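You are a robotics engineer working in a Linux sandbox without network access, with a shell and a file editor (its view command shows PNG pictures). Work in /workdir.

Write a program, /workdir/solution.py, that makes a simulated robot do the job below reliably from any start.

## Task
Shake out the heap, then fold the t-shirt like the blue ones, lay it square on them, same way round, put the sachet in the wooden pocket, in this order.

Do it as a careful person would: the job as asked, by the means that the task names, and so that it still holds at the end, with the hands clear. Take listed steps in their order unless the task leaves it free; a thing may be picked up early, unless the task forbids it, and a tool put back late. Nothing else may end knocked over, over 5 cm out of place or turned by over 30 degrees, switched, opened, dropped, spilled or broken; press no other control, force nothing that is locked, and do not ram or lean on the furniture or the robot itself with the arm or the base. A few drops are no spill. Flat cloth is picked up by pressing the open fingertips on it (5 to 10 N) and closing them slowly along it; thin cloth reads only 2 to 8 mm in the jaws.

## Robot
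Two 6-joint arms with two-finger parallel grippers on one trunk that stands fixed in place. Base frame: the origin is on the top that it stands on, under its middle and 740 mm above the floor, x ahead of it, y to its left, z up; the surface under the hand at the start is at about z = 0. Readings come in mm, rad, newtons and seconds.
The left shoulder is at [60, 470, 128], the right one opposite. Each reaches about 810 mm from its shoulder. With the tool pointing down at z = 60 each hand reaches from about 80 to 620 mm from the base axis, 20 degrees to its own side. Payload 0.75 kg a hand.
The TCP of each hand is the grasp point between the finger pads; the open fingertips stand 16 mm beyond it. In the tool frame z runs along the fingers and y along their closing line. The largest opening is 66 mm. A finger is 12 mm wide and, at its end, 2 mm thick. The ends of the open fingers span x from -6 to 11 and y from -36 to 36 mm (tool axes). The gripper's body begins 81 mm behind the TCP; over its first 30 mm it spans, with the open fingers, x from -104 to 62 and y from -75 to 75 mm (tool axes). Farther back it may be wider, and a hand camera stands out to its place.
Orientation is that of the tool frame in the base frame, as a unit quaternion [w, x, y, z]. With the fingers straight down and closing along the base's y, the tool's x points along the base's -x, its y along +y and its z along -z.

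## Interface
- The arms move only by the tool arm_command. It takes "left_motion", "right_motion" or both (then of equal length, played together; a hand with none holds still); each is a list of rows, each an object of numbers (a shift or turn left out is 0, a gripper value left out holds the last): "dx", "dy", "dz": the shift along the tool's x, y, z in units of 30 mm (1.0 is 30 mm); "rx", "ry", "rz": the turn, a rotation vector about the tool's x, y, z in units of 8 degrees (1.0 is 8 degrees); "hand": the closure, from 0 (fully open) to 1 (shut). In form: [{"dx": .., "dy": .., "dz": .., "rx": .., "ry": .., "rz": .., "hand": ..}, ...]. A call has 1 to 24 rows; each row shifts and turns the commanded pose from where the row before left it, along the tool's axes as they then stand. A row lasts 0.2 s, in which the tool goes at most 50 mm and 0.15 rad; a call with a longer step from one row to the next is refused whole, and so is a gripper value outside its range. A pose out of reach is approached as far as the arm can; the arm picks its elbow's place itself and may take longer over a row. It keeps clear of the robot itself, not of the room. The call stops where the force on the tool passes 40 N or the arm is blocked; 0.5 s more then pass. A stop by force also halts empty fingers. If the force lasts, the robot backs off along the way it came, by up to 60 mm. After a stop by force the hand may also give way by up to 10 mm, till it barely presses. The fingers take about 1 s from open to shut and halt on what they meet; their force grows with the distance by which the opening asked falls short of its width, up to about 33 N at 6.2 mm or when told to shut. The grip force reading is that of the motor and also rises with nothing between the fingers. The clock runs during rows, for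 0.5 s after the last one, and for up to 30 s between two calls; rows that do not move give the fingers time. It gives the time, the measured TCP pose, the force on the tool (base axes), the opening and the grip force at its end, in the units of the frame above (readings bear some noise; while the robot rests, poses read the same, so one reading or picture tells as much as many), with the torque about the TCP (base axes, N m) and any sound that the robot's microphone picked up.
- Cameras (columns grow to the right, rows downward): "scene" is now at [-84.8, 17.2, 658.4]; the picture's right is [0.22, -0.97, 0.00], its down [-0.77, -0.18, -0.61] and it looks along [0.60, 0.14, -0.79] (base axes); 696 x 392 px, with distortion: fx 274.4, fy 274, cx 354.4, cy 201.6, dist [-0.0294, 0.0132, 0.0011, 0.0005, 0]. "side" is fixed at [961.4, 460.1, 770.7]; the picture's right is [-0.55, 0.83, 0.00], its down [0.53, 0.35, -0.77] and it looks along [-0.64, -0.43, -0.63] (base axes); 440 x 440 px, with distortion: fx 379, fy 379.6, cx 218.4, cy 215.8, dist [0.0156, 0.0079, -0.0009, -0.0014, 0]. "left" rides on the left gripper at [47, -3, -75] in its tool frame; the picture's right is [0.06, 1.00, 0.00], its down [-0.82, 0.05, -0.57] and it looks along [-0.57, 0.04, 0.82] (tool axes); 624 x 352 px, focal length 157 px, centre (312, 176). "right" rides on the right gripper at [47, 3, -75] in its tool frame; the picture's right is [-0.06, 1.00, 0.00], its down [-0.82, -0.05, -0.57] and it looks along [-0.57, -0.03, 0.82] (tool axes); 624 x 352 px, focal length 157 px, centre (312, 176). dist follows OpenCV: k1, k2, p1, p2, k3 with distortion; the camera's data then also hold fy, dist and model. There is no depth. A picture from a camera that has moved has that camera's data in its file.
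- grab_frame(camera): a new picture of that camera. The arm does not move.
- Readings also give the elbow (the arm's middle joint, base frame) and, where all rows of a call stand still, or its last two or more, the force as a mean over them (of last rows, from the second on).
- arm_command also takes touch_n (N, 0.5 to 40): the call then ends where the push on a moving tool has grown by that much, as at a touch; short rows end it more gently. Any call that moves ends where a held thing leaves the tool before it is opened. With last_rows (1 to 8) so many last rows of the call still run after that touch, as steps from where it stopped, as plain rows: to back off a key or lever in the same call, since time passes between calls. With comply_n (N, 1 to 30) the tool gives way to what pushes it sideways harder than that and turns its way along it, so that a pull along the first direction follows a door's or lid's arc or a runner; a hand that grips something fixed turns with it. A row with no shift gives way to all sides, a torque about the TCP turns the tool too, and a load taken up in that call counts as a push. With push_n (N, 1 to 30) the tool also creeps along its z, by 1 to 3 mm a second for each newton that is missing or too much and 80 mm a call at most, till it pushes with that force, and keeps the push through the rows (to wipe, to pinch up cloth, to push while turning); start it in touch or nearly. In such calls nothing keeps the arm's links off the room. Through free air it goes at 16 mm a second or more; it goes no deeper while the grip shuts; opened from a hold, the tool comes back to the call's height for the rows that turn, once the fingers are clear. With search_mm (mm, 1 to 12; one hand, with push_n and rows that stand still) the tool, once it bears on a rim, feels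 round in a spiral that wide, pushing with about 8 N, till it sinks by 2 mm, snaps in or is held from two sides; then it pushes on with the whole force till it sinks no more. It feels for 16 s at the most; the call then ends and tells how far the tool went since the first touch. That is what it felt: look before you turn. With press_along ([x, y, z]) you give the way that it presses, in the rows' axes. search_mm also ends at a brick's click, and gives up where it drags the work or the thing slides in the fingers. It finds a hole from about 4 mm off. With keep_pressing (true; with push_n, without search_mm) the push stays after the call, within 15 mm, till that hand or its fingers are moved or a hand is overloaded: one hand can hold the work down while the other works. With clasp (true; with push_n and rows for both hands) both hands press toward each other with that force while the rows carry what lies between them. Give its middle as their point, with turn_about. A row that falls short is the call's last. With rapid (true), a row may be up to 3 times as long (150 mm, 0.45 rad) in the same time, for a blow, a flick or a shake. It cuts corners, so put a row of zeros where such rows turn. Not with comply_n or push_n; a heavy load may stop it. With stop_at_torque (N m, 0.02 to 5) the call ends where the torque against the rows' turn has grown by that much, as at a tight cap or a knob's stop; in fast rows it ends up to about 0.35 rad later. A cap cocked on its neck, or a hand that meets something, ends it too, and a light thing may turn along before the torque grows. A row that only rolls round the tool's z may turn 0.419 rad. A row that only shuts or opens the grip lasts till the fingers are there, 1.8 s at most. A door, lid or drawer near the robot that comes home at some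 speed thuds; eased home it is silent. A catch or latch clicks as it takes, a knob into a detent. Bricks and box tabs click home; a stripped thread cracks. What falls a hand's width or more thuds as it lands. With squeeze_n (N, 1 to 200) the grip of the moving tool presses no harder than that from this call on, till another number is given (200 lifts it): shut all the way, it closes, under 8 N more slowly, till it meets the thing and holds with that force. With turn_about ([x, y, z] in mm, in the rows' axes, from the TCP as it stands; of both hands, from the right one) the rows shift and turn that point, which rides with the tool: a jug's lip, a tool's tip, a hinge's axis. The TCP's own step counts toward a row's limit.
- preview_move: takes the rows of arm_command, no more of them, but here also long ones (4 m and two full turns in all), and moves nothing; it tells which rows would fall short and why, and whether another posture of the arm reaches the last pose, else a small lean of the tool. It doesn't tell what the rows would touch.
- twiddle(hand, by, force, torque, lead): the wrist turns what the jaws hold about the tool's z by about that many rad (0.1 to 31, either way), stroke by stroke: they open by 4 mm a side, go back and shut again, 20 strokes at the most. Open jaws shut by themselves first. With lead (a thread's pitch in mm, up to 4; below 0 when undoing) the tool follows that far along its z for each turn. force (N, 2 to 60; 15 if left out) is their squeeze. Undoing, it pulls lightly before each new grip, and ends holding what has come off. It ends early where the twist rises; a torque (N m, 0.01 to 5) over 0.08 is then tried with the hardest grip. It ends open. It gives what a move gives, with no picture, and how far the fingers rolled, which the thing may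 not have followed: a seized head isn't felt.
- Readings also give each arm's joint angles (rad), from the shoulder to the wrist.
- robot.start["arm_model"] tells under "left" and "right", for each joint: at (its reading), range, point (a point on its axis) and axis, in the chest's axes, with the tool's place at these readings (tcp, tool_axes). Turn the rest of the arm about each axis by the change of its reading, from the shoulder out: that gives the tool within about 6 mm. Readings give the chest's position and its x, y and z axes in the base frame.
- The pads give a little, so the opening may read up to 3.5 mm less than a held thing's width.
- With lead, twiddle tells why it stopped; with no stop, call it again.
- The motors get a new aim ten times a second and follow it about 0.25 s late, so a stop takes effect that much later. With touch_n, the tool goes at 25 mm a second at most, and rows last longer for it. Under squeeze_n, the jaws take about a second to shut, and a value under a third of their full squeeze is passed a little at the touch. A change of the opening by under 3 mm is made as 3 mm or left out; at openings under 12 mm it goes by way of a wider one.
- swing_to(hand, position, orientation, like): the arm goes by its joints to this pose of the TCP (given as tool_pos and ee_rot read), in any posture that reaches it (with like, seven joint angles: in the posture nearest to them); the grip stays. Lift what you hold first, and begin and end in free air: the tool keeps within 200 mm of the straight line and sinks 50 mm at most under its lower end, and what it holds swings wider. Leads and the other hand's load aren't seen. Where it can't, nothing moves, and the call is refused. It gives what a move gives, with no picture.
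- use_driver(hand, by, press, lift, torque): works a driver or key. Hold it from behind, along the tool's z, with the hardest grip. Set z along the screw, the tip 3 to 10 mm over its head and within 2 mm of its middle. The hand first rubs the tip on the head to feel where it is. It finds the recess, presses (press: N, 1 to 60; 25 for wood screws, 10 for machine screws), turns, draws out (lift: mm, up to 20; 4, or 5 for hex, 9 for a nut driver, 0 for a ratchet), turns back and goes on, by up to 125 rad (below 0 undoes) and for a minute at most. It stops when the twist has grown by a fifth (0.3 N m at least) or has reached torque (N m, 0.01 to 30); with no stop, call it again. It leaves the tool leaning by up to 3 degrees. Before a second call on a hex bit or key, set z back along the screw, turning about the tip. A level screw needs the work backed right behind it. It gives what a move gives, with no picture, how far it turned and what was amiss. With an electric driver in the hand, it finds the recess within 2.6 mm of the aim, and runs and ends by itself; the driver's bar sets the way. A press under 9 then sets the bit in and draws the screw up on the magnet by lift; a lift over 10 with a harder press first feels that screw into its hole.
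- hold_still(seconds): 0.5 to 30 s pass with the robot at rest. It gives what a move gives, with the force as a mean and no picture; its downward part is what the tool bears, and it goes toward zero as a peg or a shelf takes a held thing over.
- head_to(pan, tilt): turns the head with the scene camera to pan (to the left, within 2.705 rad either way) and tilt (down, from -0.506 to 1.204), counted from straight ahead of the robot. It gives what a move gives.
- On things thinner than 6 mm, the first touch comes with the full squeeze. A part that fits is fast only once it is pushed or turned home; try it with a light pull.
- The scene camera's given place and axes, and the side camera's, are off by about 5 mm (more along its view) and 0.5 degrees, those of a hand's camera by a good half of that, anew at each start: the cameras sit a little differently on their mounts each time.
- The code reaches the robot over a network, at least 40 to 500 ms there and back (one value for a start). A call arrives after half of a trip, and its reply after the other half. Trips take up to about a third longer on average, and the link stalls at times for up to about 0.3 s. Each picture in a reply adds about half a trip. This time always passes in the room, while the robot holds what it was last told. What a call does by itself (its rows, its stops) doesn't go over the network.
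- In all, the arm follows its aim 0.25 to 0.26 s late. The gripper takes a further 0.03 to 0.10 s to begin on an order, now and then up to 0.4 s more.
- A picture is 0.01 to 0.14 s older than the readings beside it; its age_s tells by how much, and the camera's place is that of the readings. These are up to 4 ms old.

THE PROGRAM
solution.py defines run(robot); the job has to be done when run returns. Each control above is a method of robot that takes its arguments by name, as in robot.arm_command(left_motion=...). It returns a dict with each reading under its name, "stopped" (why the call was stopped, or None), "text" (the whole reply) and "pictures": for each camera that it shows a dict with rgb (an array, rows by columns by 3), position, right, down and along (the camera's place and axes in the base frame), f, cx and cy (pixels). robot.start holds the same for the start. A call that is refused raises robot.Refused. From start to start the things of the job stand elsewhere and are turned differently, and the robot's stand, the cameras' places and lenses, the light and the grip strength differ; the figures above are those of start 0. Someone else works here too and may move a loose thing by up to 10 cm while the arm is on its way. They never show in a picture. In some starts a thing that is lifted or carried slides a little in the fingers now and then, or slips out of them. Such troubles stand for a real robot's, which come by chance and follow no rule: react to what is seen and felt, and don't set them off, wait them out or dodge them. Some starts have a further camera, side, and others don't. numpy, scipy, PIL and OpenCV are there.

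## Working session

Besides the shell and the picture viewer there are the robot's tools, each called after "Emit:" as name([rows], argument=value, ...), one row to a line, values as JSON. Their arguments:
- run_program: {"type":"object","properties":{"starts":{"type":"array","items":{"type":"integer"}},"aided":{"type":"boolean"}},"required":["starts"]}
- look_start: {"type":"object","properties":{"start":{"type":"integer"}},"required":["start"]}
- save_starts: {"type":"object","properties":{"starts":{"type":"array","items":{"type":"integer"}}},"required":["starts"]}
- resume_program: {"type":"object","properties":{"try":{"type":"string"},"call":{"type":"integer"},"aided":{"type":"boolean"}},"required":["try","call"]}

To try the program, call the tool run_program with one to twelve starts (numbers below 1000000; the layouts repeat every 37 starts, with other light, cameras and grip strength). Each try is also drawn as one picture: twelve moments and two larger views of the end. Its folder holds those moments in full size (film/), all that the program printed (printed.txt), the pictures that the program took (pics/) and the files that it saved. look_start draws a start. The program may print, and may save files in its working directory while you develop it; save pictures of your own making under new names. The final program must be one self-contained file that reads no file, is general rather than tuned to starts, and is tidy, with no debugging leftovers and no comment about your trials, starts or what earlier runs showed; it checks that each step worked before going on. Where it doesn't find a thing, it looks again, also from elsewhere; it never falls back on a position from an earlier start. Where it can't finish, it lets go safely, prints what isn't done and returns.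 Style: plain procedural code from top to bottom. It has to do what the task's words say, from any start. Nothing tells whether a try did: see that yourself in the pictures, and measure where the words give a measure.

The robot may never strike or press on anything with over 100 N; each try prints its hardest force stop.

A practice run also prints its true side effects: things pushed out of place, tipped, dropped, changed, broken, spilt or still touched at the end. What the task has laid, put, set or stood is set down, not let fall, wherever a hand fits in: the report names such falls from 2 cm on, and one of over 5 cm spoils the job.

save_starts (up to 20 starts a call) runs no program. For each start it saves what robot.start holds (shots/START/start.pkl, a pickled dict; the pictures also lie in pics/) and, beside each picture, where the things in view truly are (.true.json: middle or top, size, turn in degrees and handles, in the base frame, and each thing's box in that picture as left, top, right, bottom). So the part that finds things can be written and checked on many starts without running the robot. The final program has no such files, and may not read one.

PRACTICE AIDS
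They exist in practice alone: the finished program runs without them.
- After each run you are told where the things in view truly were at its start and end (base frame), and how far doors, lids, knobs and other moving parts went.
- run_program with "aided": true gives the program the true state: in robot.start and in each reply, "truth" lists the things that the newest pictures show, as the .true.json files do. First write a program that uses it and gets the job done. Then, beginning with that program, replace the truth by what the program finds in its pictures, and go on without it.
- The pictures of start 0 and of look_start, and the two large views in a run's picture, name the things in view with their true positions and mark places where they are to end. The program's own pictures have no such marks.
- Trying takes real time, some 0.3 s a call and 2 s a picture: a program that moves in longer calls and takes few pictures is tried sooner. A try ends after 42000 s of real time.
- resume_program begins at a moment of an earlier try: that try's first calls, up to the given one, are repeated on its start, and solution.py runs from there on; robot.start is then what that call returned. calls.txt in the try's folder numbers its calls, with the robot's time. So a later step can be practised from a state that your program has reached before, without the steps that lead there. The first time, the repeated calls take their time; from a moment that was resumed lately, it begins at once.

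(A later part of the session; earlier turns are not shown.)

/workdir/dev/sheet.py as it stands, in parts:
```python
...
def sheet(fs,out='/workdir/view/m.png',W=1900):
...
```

View /workdir/view/m.png

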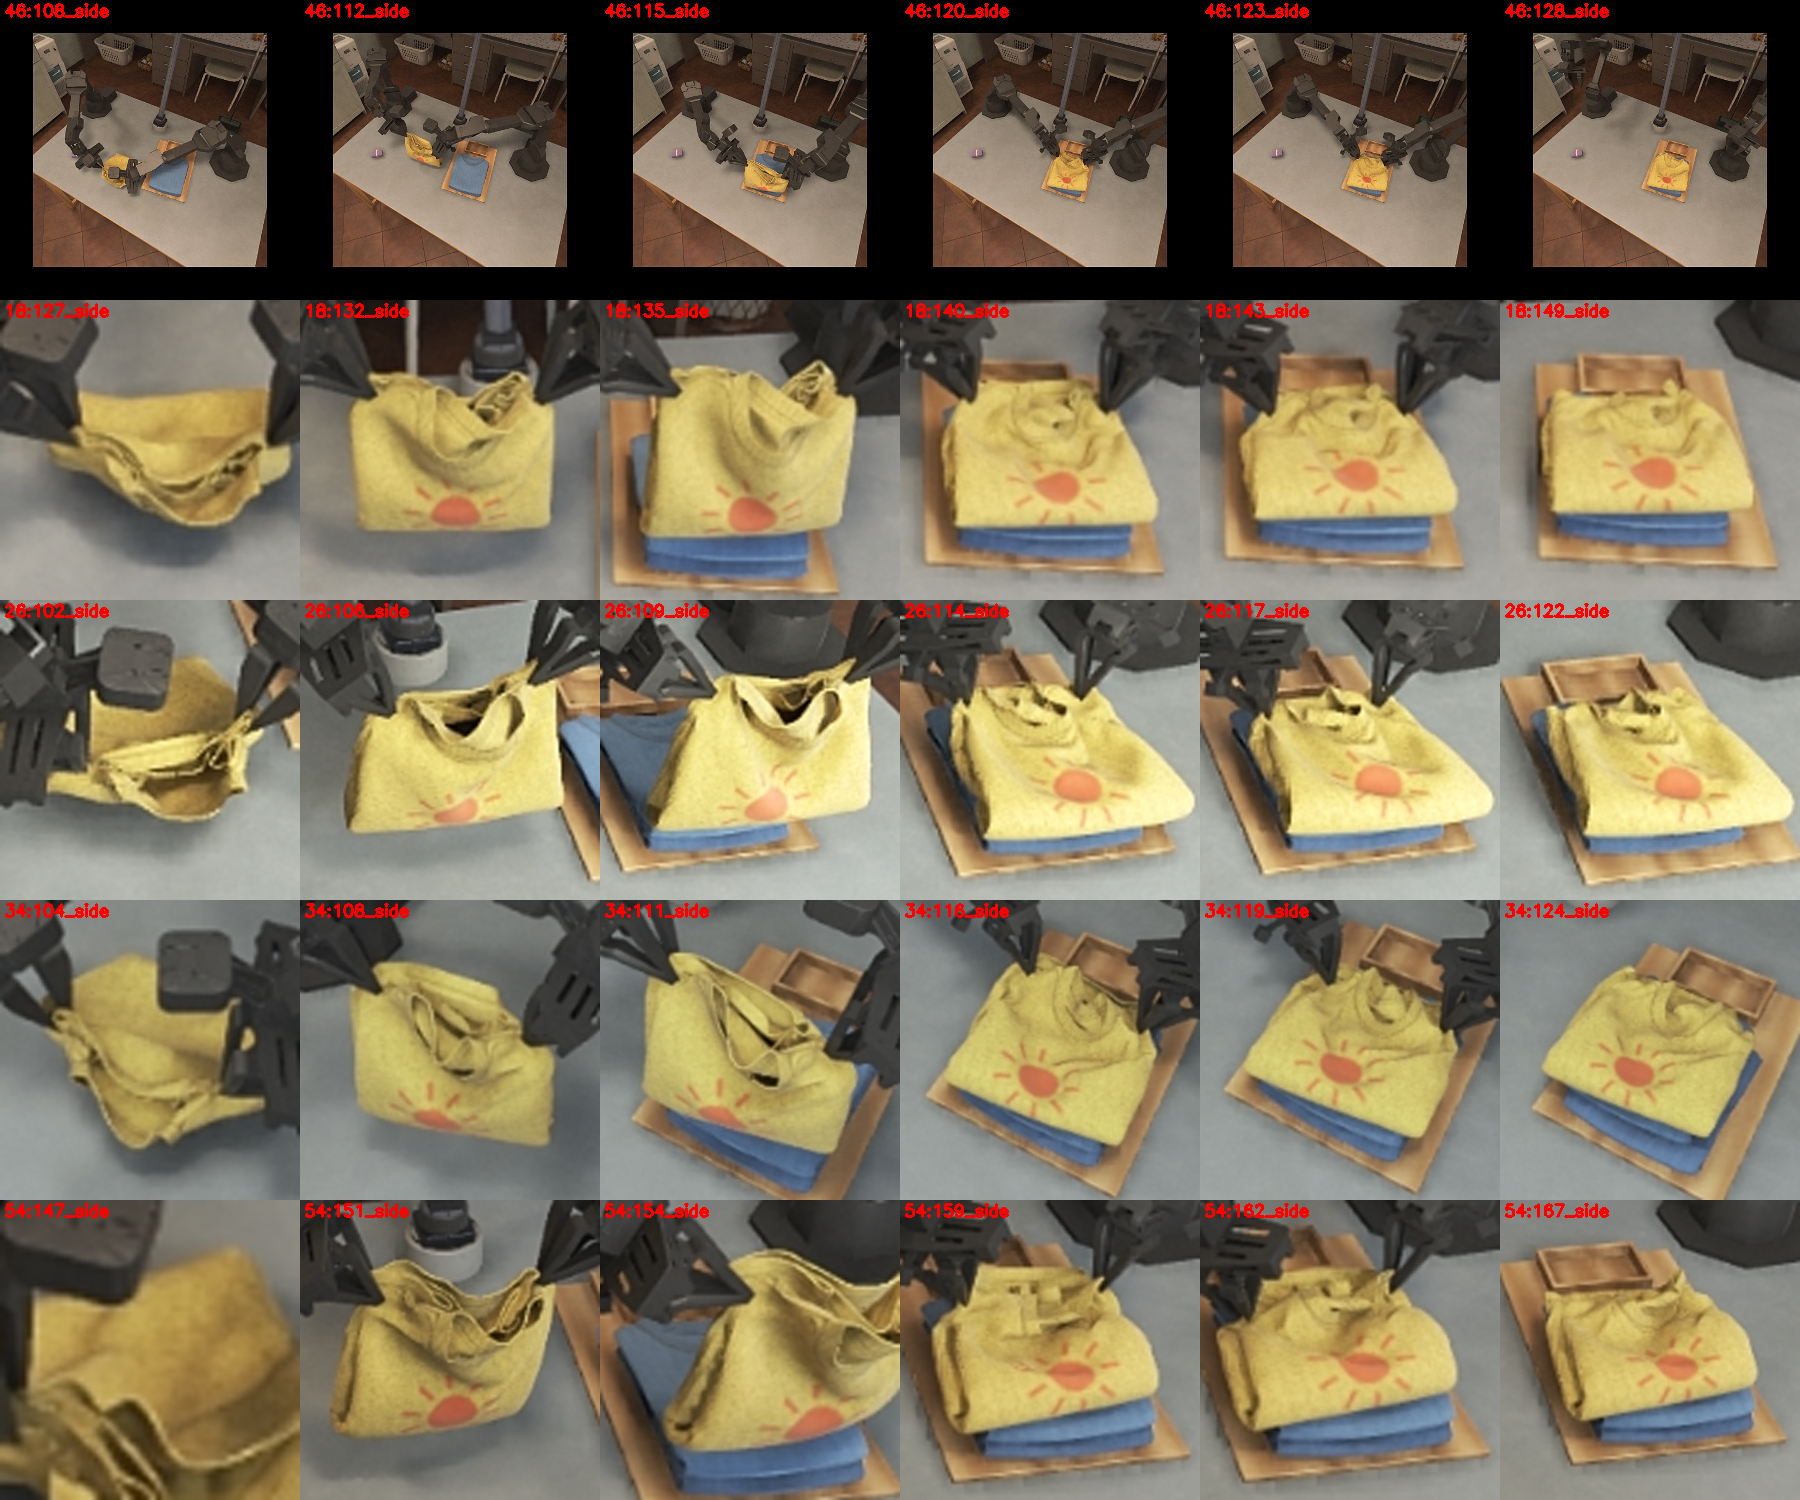

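```bash
cd /workdir && grep -h "^VAR\|^V=\|VARS" runs/013_start4/solution.py runs/014_start4/solution.py | cut -c1-900; for r in runs/013_* runs/014_*; do echo $r $(head -2 $r/log.txt | tr '\n' ' '| cut -c1-200) $(ls $r/pics | grep side.png | head -5); done
```

```text
V={}
VAR={17:dict(pics=1),4:dict(g6='side',cu=22),6:dict(cu=100,n2=0),20:dict(g6='side',first='sleeve'),27:dict(cu=22,b6=20,k=0.88),21:dict(g6='side',cu=100,b3=22,b4=20),5:dict(first='sleeve',b6=34,n2=2),32:dict(g6='side',b6=28,s2='hem')}
V={}
VAR={17:dict(cu=55,yaw=12,p6=6),4:dict(cu=30,n2=0,y7=20),6:dict(cu=80,p6=0,n2=0,p7=0),20:dict(cu=55,p6=14,sw1=20,y7=20,p7=22),27:dict(cu=30,yaw=35,sw1=20,p7=0,y7=20),21:dict(cu=80,tense=5),5:dict(cu=55,n2=0,sw1=20,b6=40,p7=22),32:dict(cu=55,tense=5,n2=0,y7=20,b6=27)}
runs/013_start17 layout 17 {'pics': 1} true board [259.0, 370.0, 8.0] -10.0 000_side.png 014_side.png 031_side.png 044_side.png 049_side.png
runs/013_start20 layout 20 {'g6': 'side', 'first': 'sleeve'} true board [342.0, 379.0, 8.0] 19.0 000_side.png 019_side.png 030_side.png 035_side.png 046_side.png
runs/013_start21 layout 21 {'g6': 'side', 'cu': 100, 'b3': 22, 'b4': 20} true board [212.0, 385.0, 8.0] -20.0 000_side.png 020_side.png 032_side.png 038_side.png 059_side.png
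runs/013_start27 layout 27 {'cu': 22, 'b6': 20, 'k': 0.88} true board [378.0, 421.0, 8.0] 14.0 000_side.png 020_side.png 031_side.png 042_side.png 047_side.png
runs/013_start32 layout 32 {'g6': 'side', 'b6': 28, 's2': 'hem'} true board [287.0, 387.0, 8.0] -1.0 000_side.png 020_side.png 031_side.png 036_side.png 046_side.png
runs/013_start4 layout 4 {'g6': 'side', 'cu': 22} true board [261.0, 345.0, 8.0] -4.0 000_side.png 021_side.png 034_side.png 039_side.png 061_side.png
runs/013_start5 layout 5 {'first': 'sleeve', 'b6': 34, 'n2': 2} true board [395.0, 301.0, 8.0] 12.0 000_side.png 019_side.png 031_side.png 036_side.png 047_side.png
runs/013_start6 layout 6 {'cu': 100, 'n2': 0} true board [212.0, 323.0, 8.0] 4.0 000_side.png 020_side.png 030_side.png 035_side.png 056_side.png
runs/014_start17 layout 17 {'cu': 55, 'yaw': 12, 'p6': 6} true board [259.0, 370.0, 8.0] -10.0 000_side.png
runs/014_start20 layout 20 {'cu': 55, 'p6': 14, 'sw1': 20, 'y7': 20, 'p7': 22} true board [342.0, 379.0, 8.0] 19.0 000_side.png 063_side.png 085_side.png 093_side.png 096_side.png
runs/014_start21 layout 21 {'cu': 80, 'tense': 5} true board [212.0, 385.0, 8.0] -20.0 000_side.png 066_side.png 089_side.png 097_side.png 099_side.png
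runs/014_start27 layout 27 {'cu': 30, 'yaw': 35, 'sw1': 20, 'p7': 0, 'y7': 20} true board [378.0, 421.0, 8.0] 14.0 000_side.png 066_side.png 090_side.png 100_side.png 102_side.png
runs/014_start32 layout 32 {'cu': 55, 'tense': 5, 'n2': 0, 'y7': 20, 'b6': 27} true board [287.0, 387.0, 8.0] -1.0 000_side.png 064_side.png 088_side.png 096_side.png 099_side.png
runs/014_start4 layout 4 {'cu': 30, 'n2': 0, 'y7': 20} true board [261.0, 345.0, 8.0] -4.0 000_side.png 064_side.png 086_side.png 094_side.png 097_side.png
runs/014_start5 layout 5 {'cu': 55, 'n2': 0, 'sw1': 20, 'b6': 40, 'p7': 22} true board [395.0, 301.0, 8.0] 12.0 000_side.png 065_side.png 089_side.png 098_side.png 101_side.png
runs/014_start6 layout 6 {'cu': 80, 'p6': 0, 'n2': 0, 'p7': 0} true board [212.0, 323.0, 8.0] 4.0 000_side.png 064_side.png 093_side.png 101_side.png 103_side.png
```

```bash
cd /workdir && cat > dev/h13.py <<'E'
import sys; sys.path.insert(0,'/workdir/dev')
from sheet import *
import sheet as sh
sh.b[:]=[70,600,-330,220]
fs=[]
for s in (4,21,27,6,5,20,32):
    r=f'runs/013_start{s}'; sd=sorted(glob.glob(r+'/pics/*_side.png'))[1]; n=int(sd.split('/')[-1][:3])
    sc=[f for f in sorted(glob.glob(r+'/pics/*_scene.png')) if int(f.split('/')[-1][:3])>n][0]
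    fs+=[sd,sc]
sheet(fs)
E
H=440 python3 dev/h13.py; grep -h -A3 "shaken\|laid" runs/013_start{4,32}/log.txt | cut -c1-200 | head -40
```

```text
[shaken] t=48.7 stop=None
    l p=[452.7  95.3 544.2] err=[-4.1  4.6  5.3] ang=[-0.   0.2  0.2] F=[-5.5, 6.1, -8.5] w=5.7 g=4.5
    r p=[ 446.  -201.3  539.6] err=[-5.5 -2.6 -0.3] ang=[ 0.1  0.1 -0.1] F=[-3.4, -2.8, -6.5] w=3.4 g=6.6
[laid] t=54.0 stop=None
    l p=[150.7  77.1  28.4] err=[ 3.7 -2.9  7.4] ang=[-0.6 -0.7  0.3] F=[0.6, -1.7, 1.9] w=5.3 g=4.0
    r p=[ 145.5 -185.7   27.3] err=[2.5 4.3 6.3] ang=[ 1.  -0.7 -0.1] F=[-0.6, 0.8, 2.4] w=3.4 g=7.4
state {'frame': [127.39, -54.88, -0.98], 'width': 317.94, 'length': 409.48, 'cover': 1.0, 'area': 141136.0, 'hem': 0.91, 'span': [-247.58, 245.08]} red 0.0
--
[laid] t=144.5 stop=None
    l p=[496.7 481.9  87.1] err=[-3.5 -0.  -0.6] ang=[-1.1  0.5  0.2] F=[-6.3, -0.8, -1.2] w=1.1 g=31.8
    r p=[478.6 114.6  89.5] err=[-0.1  0.7  6.5] ang=[-0.3  0.1 -0.2] F=[-2.8, -2.2, 0.4] w=1.5 g=32.2
   on pile {'collar': np.float64(-61.7), 'far': np.float64(68.2), 'near_v': np.float64(-26.2), 'far_v': np.float64(-12.1), 'width': np.float64(319.6)}
--
[laid] t=151.6 stop=None
    l p=[449.1 496.4  86.3] err=[-4.9  0.3 -1.4] ang=[-1.1  0.4  0.3] F=[-6.1, -0.4, -0.3] w=1.1 g=32.0
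    r p=[431.8 132.1  91.6] err=[-1.6  3.6  7.9] ang=[ 0.2 -0.4  0. ] F=[1.9, 2.7, 1.9] w=1.5 g=32.3
   on pile {'collar': np.float64(-161.8), 'far': np.float64(-16.9), 'near_v': np.float64(-5.4), 'far_v': np.float64(-29.9), 'width': np.float64(439.2)}
--
[shaken] t=39.6 stop=None
    l p=[444.6 103.2 542.5] err=[-4.3  3.1  3.1] ang=[-0.3 -0.2 -0.1] F=[-4.2, 3.1, -7.1] w=1.6 g=24.2
    r p=[ 442.  -211.3  539.3] err=[-3.4 -3.3 -0.6] ang=[0.5 0.  0.4] F=[-4.6, -0.7, -5.7] w=1.9 g=23.9
[laid] t=44.7 stop=None
    l p=[141.3  92.2  26.3] err=[ 2.3 -1.4  5.8] ang=[-0.8 -0.8  0. ] F=[0.2, -0.1, 2.3] w=1.6 g=24.2
    r p=[ 142.  -201.7   25.4] err=[5.  1.9 4.9] ang=[ 1.  -0.7 -0.3] F=[0.4, -0.3, 2.8] w=1.9 g=24.1
state {'frame': [136.82, -56.94, 0.46], 'width': 304.9, 'length': 421.7, 'cover': 1.0, 'area': 137684.0, 'hem': 2.24, 'span': [-179.96, 234.37]} red 0.0
--
[laid] t=131.7 stop=None
    l p=[453.7 292.6  89.2] err=[-6.1 -0.6  1.5] ang=[-0.2  0.4 -0.2] F=[-4.8, 1.8, 0.5] w=4.3 g=23.6
    r p=[418.5 126.9  89.9] err=[-1.8  3.3  5.5] ang=[-0.  -0.1  0.3] F=[-4.6, -4.9, 1.5] w=7.1 g=15.0
   on pile {'collar': np.float64(-125.7), 'far': np.float64(118.8), 'near_v': np.float64(-31.9), 'far_v': np.float64(2.5), 'width': np.float64(238.0)}
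--
[laid] t=138.7 stop=None
    l p=[454.3 290.5  88.9] err=[-5.1 -0.2  1.2] ang=[-0.3  0.4 -0.2] F=[-4.4, 1.6, 1.1] w=4.3 g=23.8
    r p=[417.6 123.6  89.6] err=[-2.5  2.1  4.9] ang=[0.1 0.1 0.4] F=[-6.3, -8.2, 0.3] w=7.1 g=14.6
   on pile {'collar': np.float64(-123.3), 'far': np.float64(119.5), 'near_v': np.float64(-12.5), 'far_v': np.float64(0.1), 'width': np.float64(224.7)}
--
[laid] t=145.6 stop=None
    l p=[454.3 291.3  89. ] err=[-5.1  0.8  1.3] ang=[-0.3  0.5 -0.1] F=[-5.4, 1.8, -0.5] w=4.3 g=24.2
    r p=[419.2 123.4  88.1] err=[-0.9  2.   3.4] ang=[ 0.1 -0.2  0.4] F=[-7.2, -8.5, -0.1] w=6.5 g=14.3
   on pile {'collar': np.float64(-134.8), 'far': np.float64(115.0), 'near_v': np.float64(-11.8), 'far_v': np.float64(3.0), 'width': np.float64(224.2)}
```

View /workdir/view/m.png

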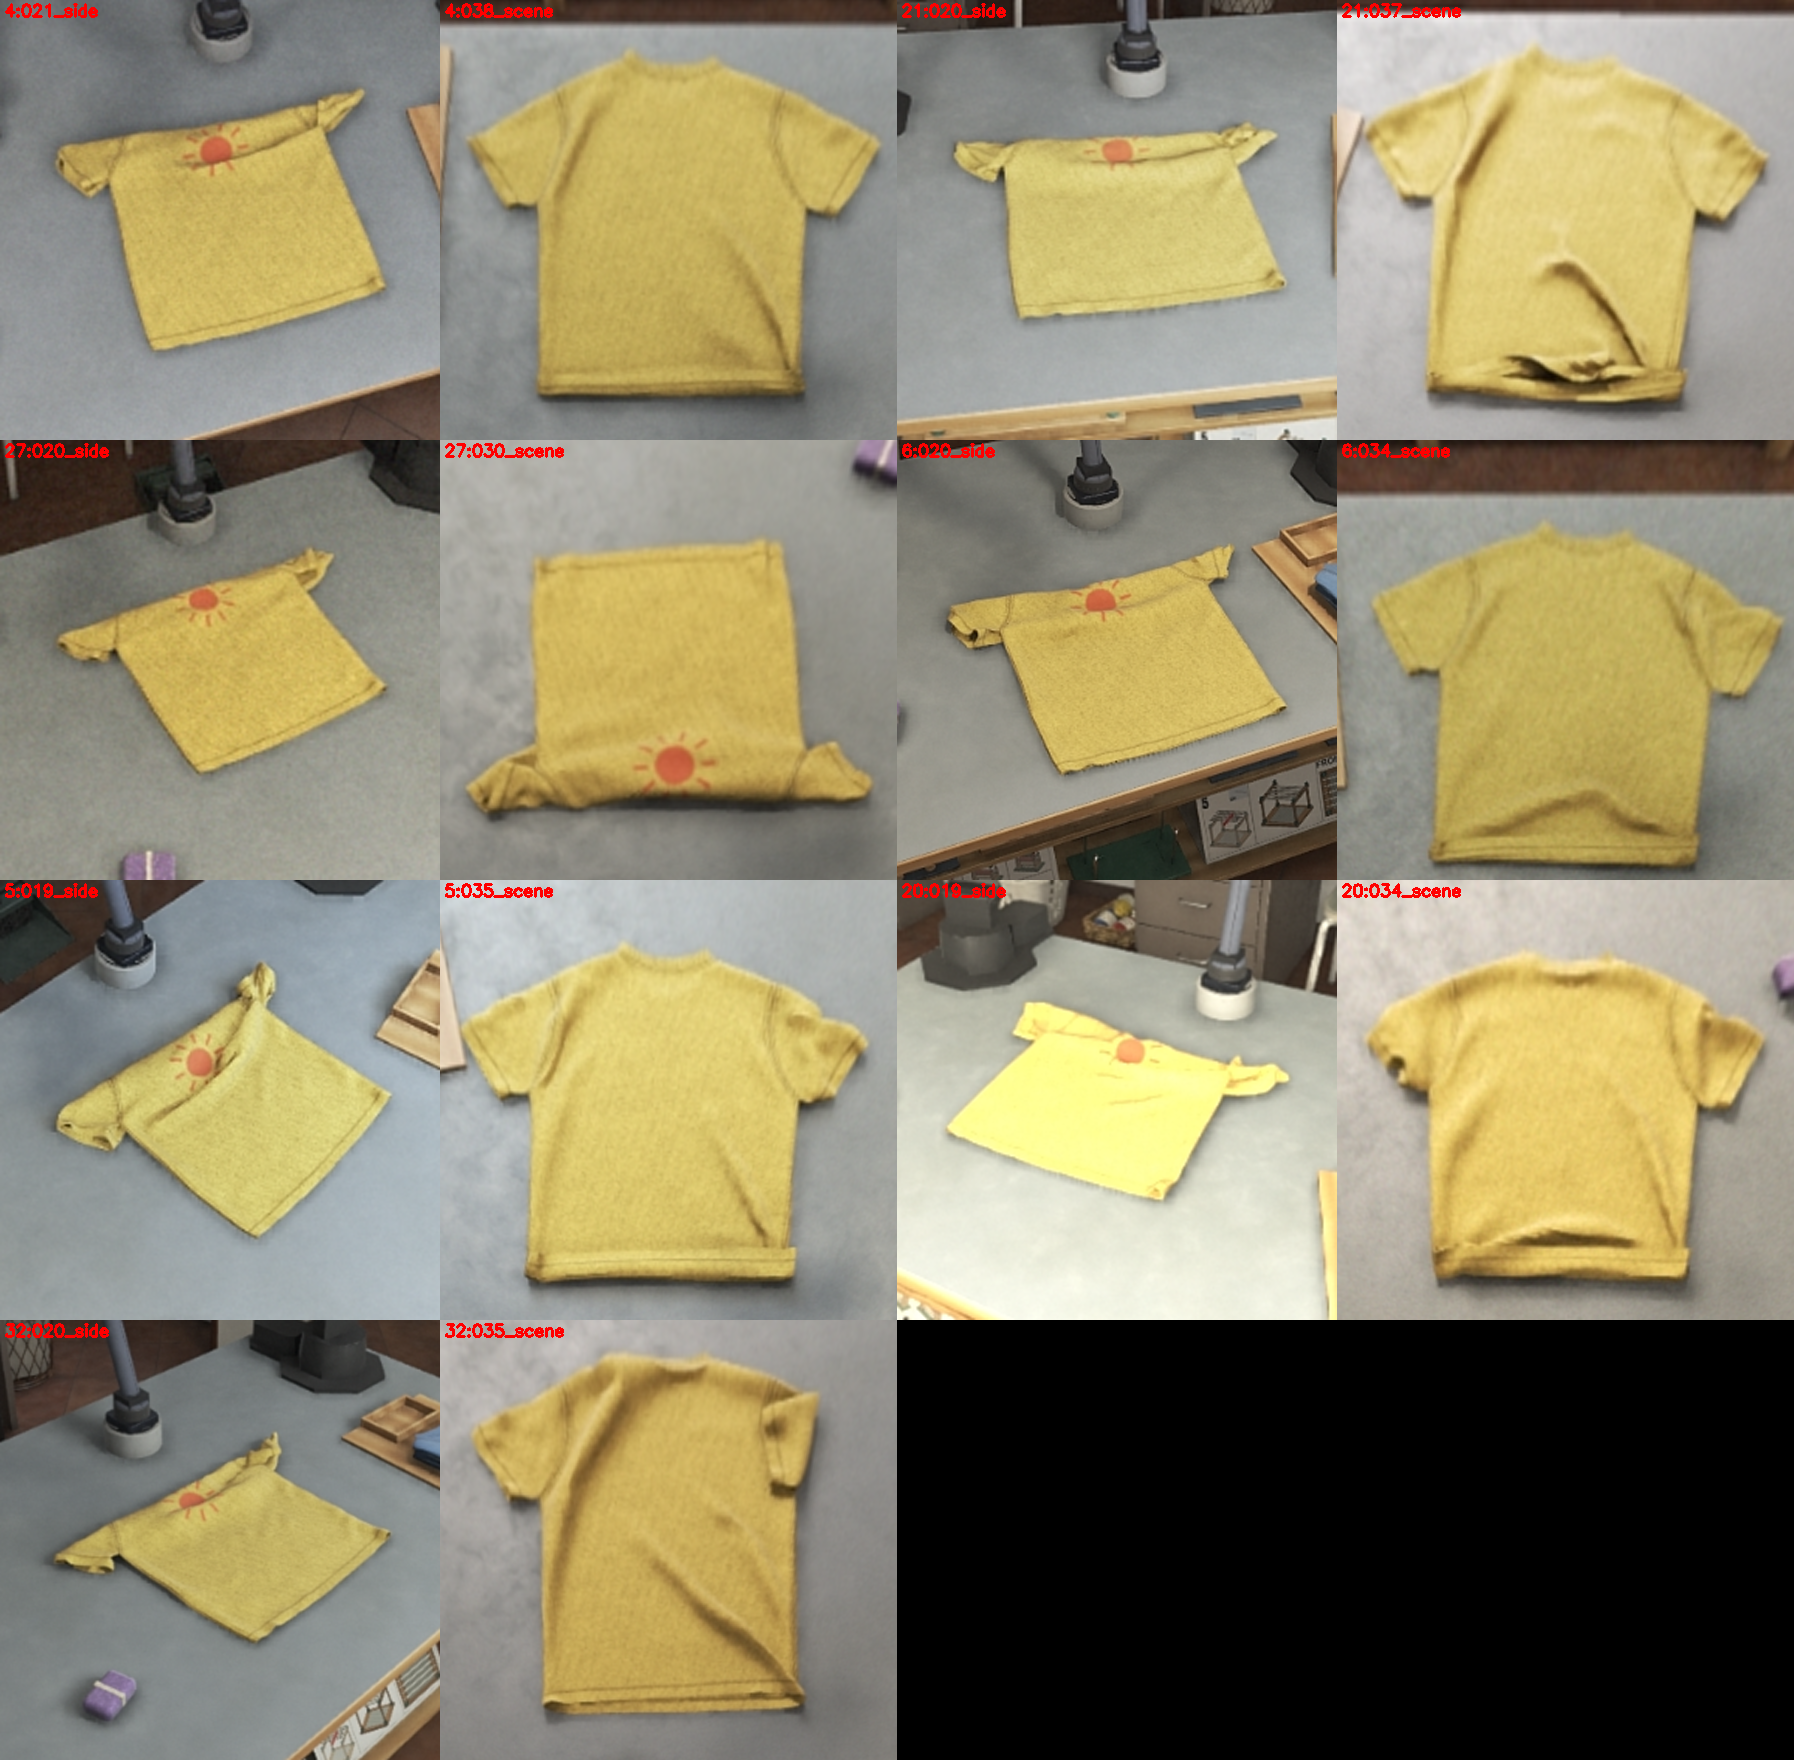

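```bash
cd /workdir && cat > dev/h13.py <<'E'
import sys; sys.path.insert(0,'/workdir/dev')
from sheet import *
fs=[]
for s,k in ((4,2),(21,2),(27,3),(6,2),(5,2),(20,2),(32,2),(5,4),(20,4)):
    r=f'runs/013_start{s}'; fs.append(sorted(glob.glob(r+'/pics/*_side.png'))[k])
sheet(fs)
E
H=460 python3 dev/h13.py; grep -h -A2 "shaken" runs/013_start{21,27,6,5,20}/log.txt | cut -c1-200 | head -40; grep -h "   half [0-9.]*$" runs/013_start*/log.txt | tr '\n' ' '
```

```text
[shaken] t=46.9 stop=None
    l p=[448.1  95.9 540. ] err=[1.2 0.1 0.6] ang=[-0.3  0.1 -0. ] F=[-5.8, 4.5, -9.6] w=2.4 g=23.7
    r p=[ 442.2 -206.1  540.6] err=[-3.3 -2.3  0.7] ang=[0.5 0.3 0.2] F=[-4.0, -1.8, -4.8] w=2.4 g=16.4
--
[shaken] t=53.4 stop=None
    l p=[447.3  87.5 541.7] err=[-3.6  2.   2.8] ang=[ 0.  -0.2 -0.1] F=[-5.6, 4.3, -7.9] w=2.2 g=33.2
    r p=[ 439.1 -189.4  536.6] err=[-2.6  4.1 -3.3] ang=[-0.8 -0.2 -0.3] F=[-3.5, -4.0, -7.2] w=2.1 g=33.6
--
[shaken] t=41.1 stop=None
    l p=[438.3 107.5 539.3] err=[-2.7  4.2 -0.6] ang=[-0.2  0.4 -0. ] F=[-4.4, 4.6, -8.2] w=2.4 g=32.8
    r p=[ 434.5 -215.8  539.9] err=[-2.9 -4.5 -0. ] ang=[ 0.4  0.3 -0. ] F=[-3.4, -2.2, -5.5] w=2.1 g=33.1
--
[shaken] t=46.3 stop=None
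    l p=[451.6  90.6 539.1] err=[-1.3  2.2  0.2] ang=[-0.1  0.1 -0. ] F=[-4.2, 5.3, -8.6] w=2.3 g=31.1
    r p=[ 447.7 -191.4  537.6] err=[-3.8  4.9 -2.3] ang=[-1.  -0.2 -0. ] F=[-4.0, -1.8, -6.3] w=2.3 g=31.4
--
[shaken] t=70.1 stop=None
    l p=[453.7  96.1 540.6] err=[-3.   2.9  1.7] ang=[-0.1 -0.  -0.2] F=[-5.4, 4.9, -7.6] w=2.3 g=31.3
    r p=[ 451.4 -196.6  534.5] err=[-2.   4.5 -5.4] ang=[-1.2 -0.3  0.2] F=[-3.9, -1.6, -6.1] w=2.6 g=31.4
--
[shaken] t=38.6 stop=None
    l p=[448.9 102.7 539.3] err=[-1.9  1.4 -0.1] ang=[-0.3 -0.  -0.1] F=[-4.5, 3.7, -6.5] w=2.1 g=33.2
    r p=[ 450.6 -214.5  541.1] err=[-2.7 -5.3  1.2] ang=[0.6 0.2 0.2] F=[-3.4, -2.1, -6.9] w=2.5 g=32.8
--
[shaken] t=60.3 stop=None
    l p=[449.9 105.1 541.9] err=[-2.9  1.5  2.5] ang=[-0.2 -0.1 -0. ] F=[-3.9, 2.5, -7.5] w=2.1 g=33.4
    r p=[ 452.2 -216.1  539.1] err=[-1.1 -4.7 -0.8] ang=[0.5 0.3 0. ] F=[-4.3, -2.0, -8.2] w=2.5 g=32.6
   half 140.19509184714664    half 145.79049648369855    half 148.06656622740536    half 140.15570091916405    half 129.57130375911746    half 144.4563806095866    half 135.01482745486223    half 132.63009649833145    half 137.54242170134336    half 147.7451270946629 
```

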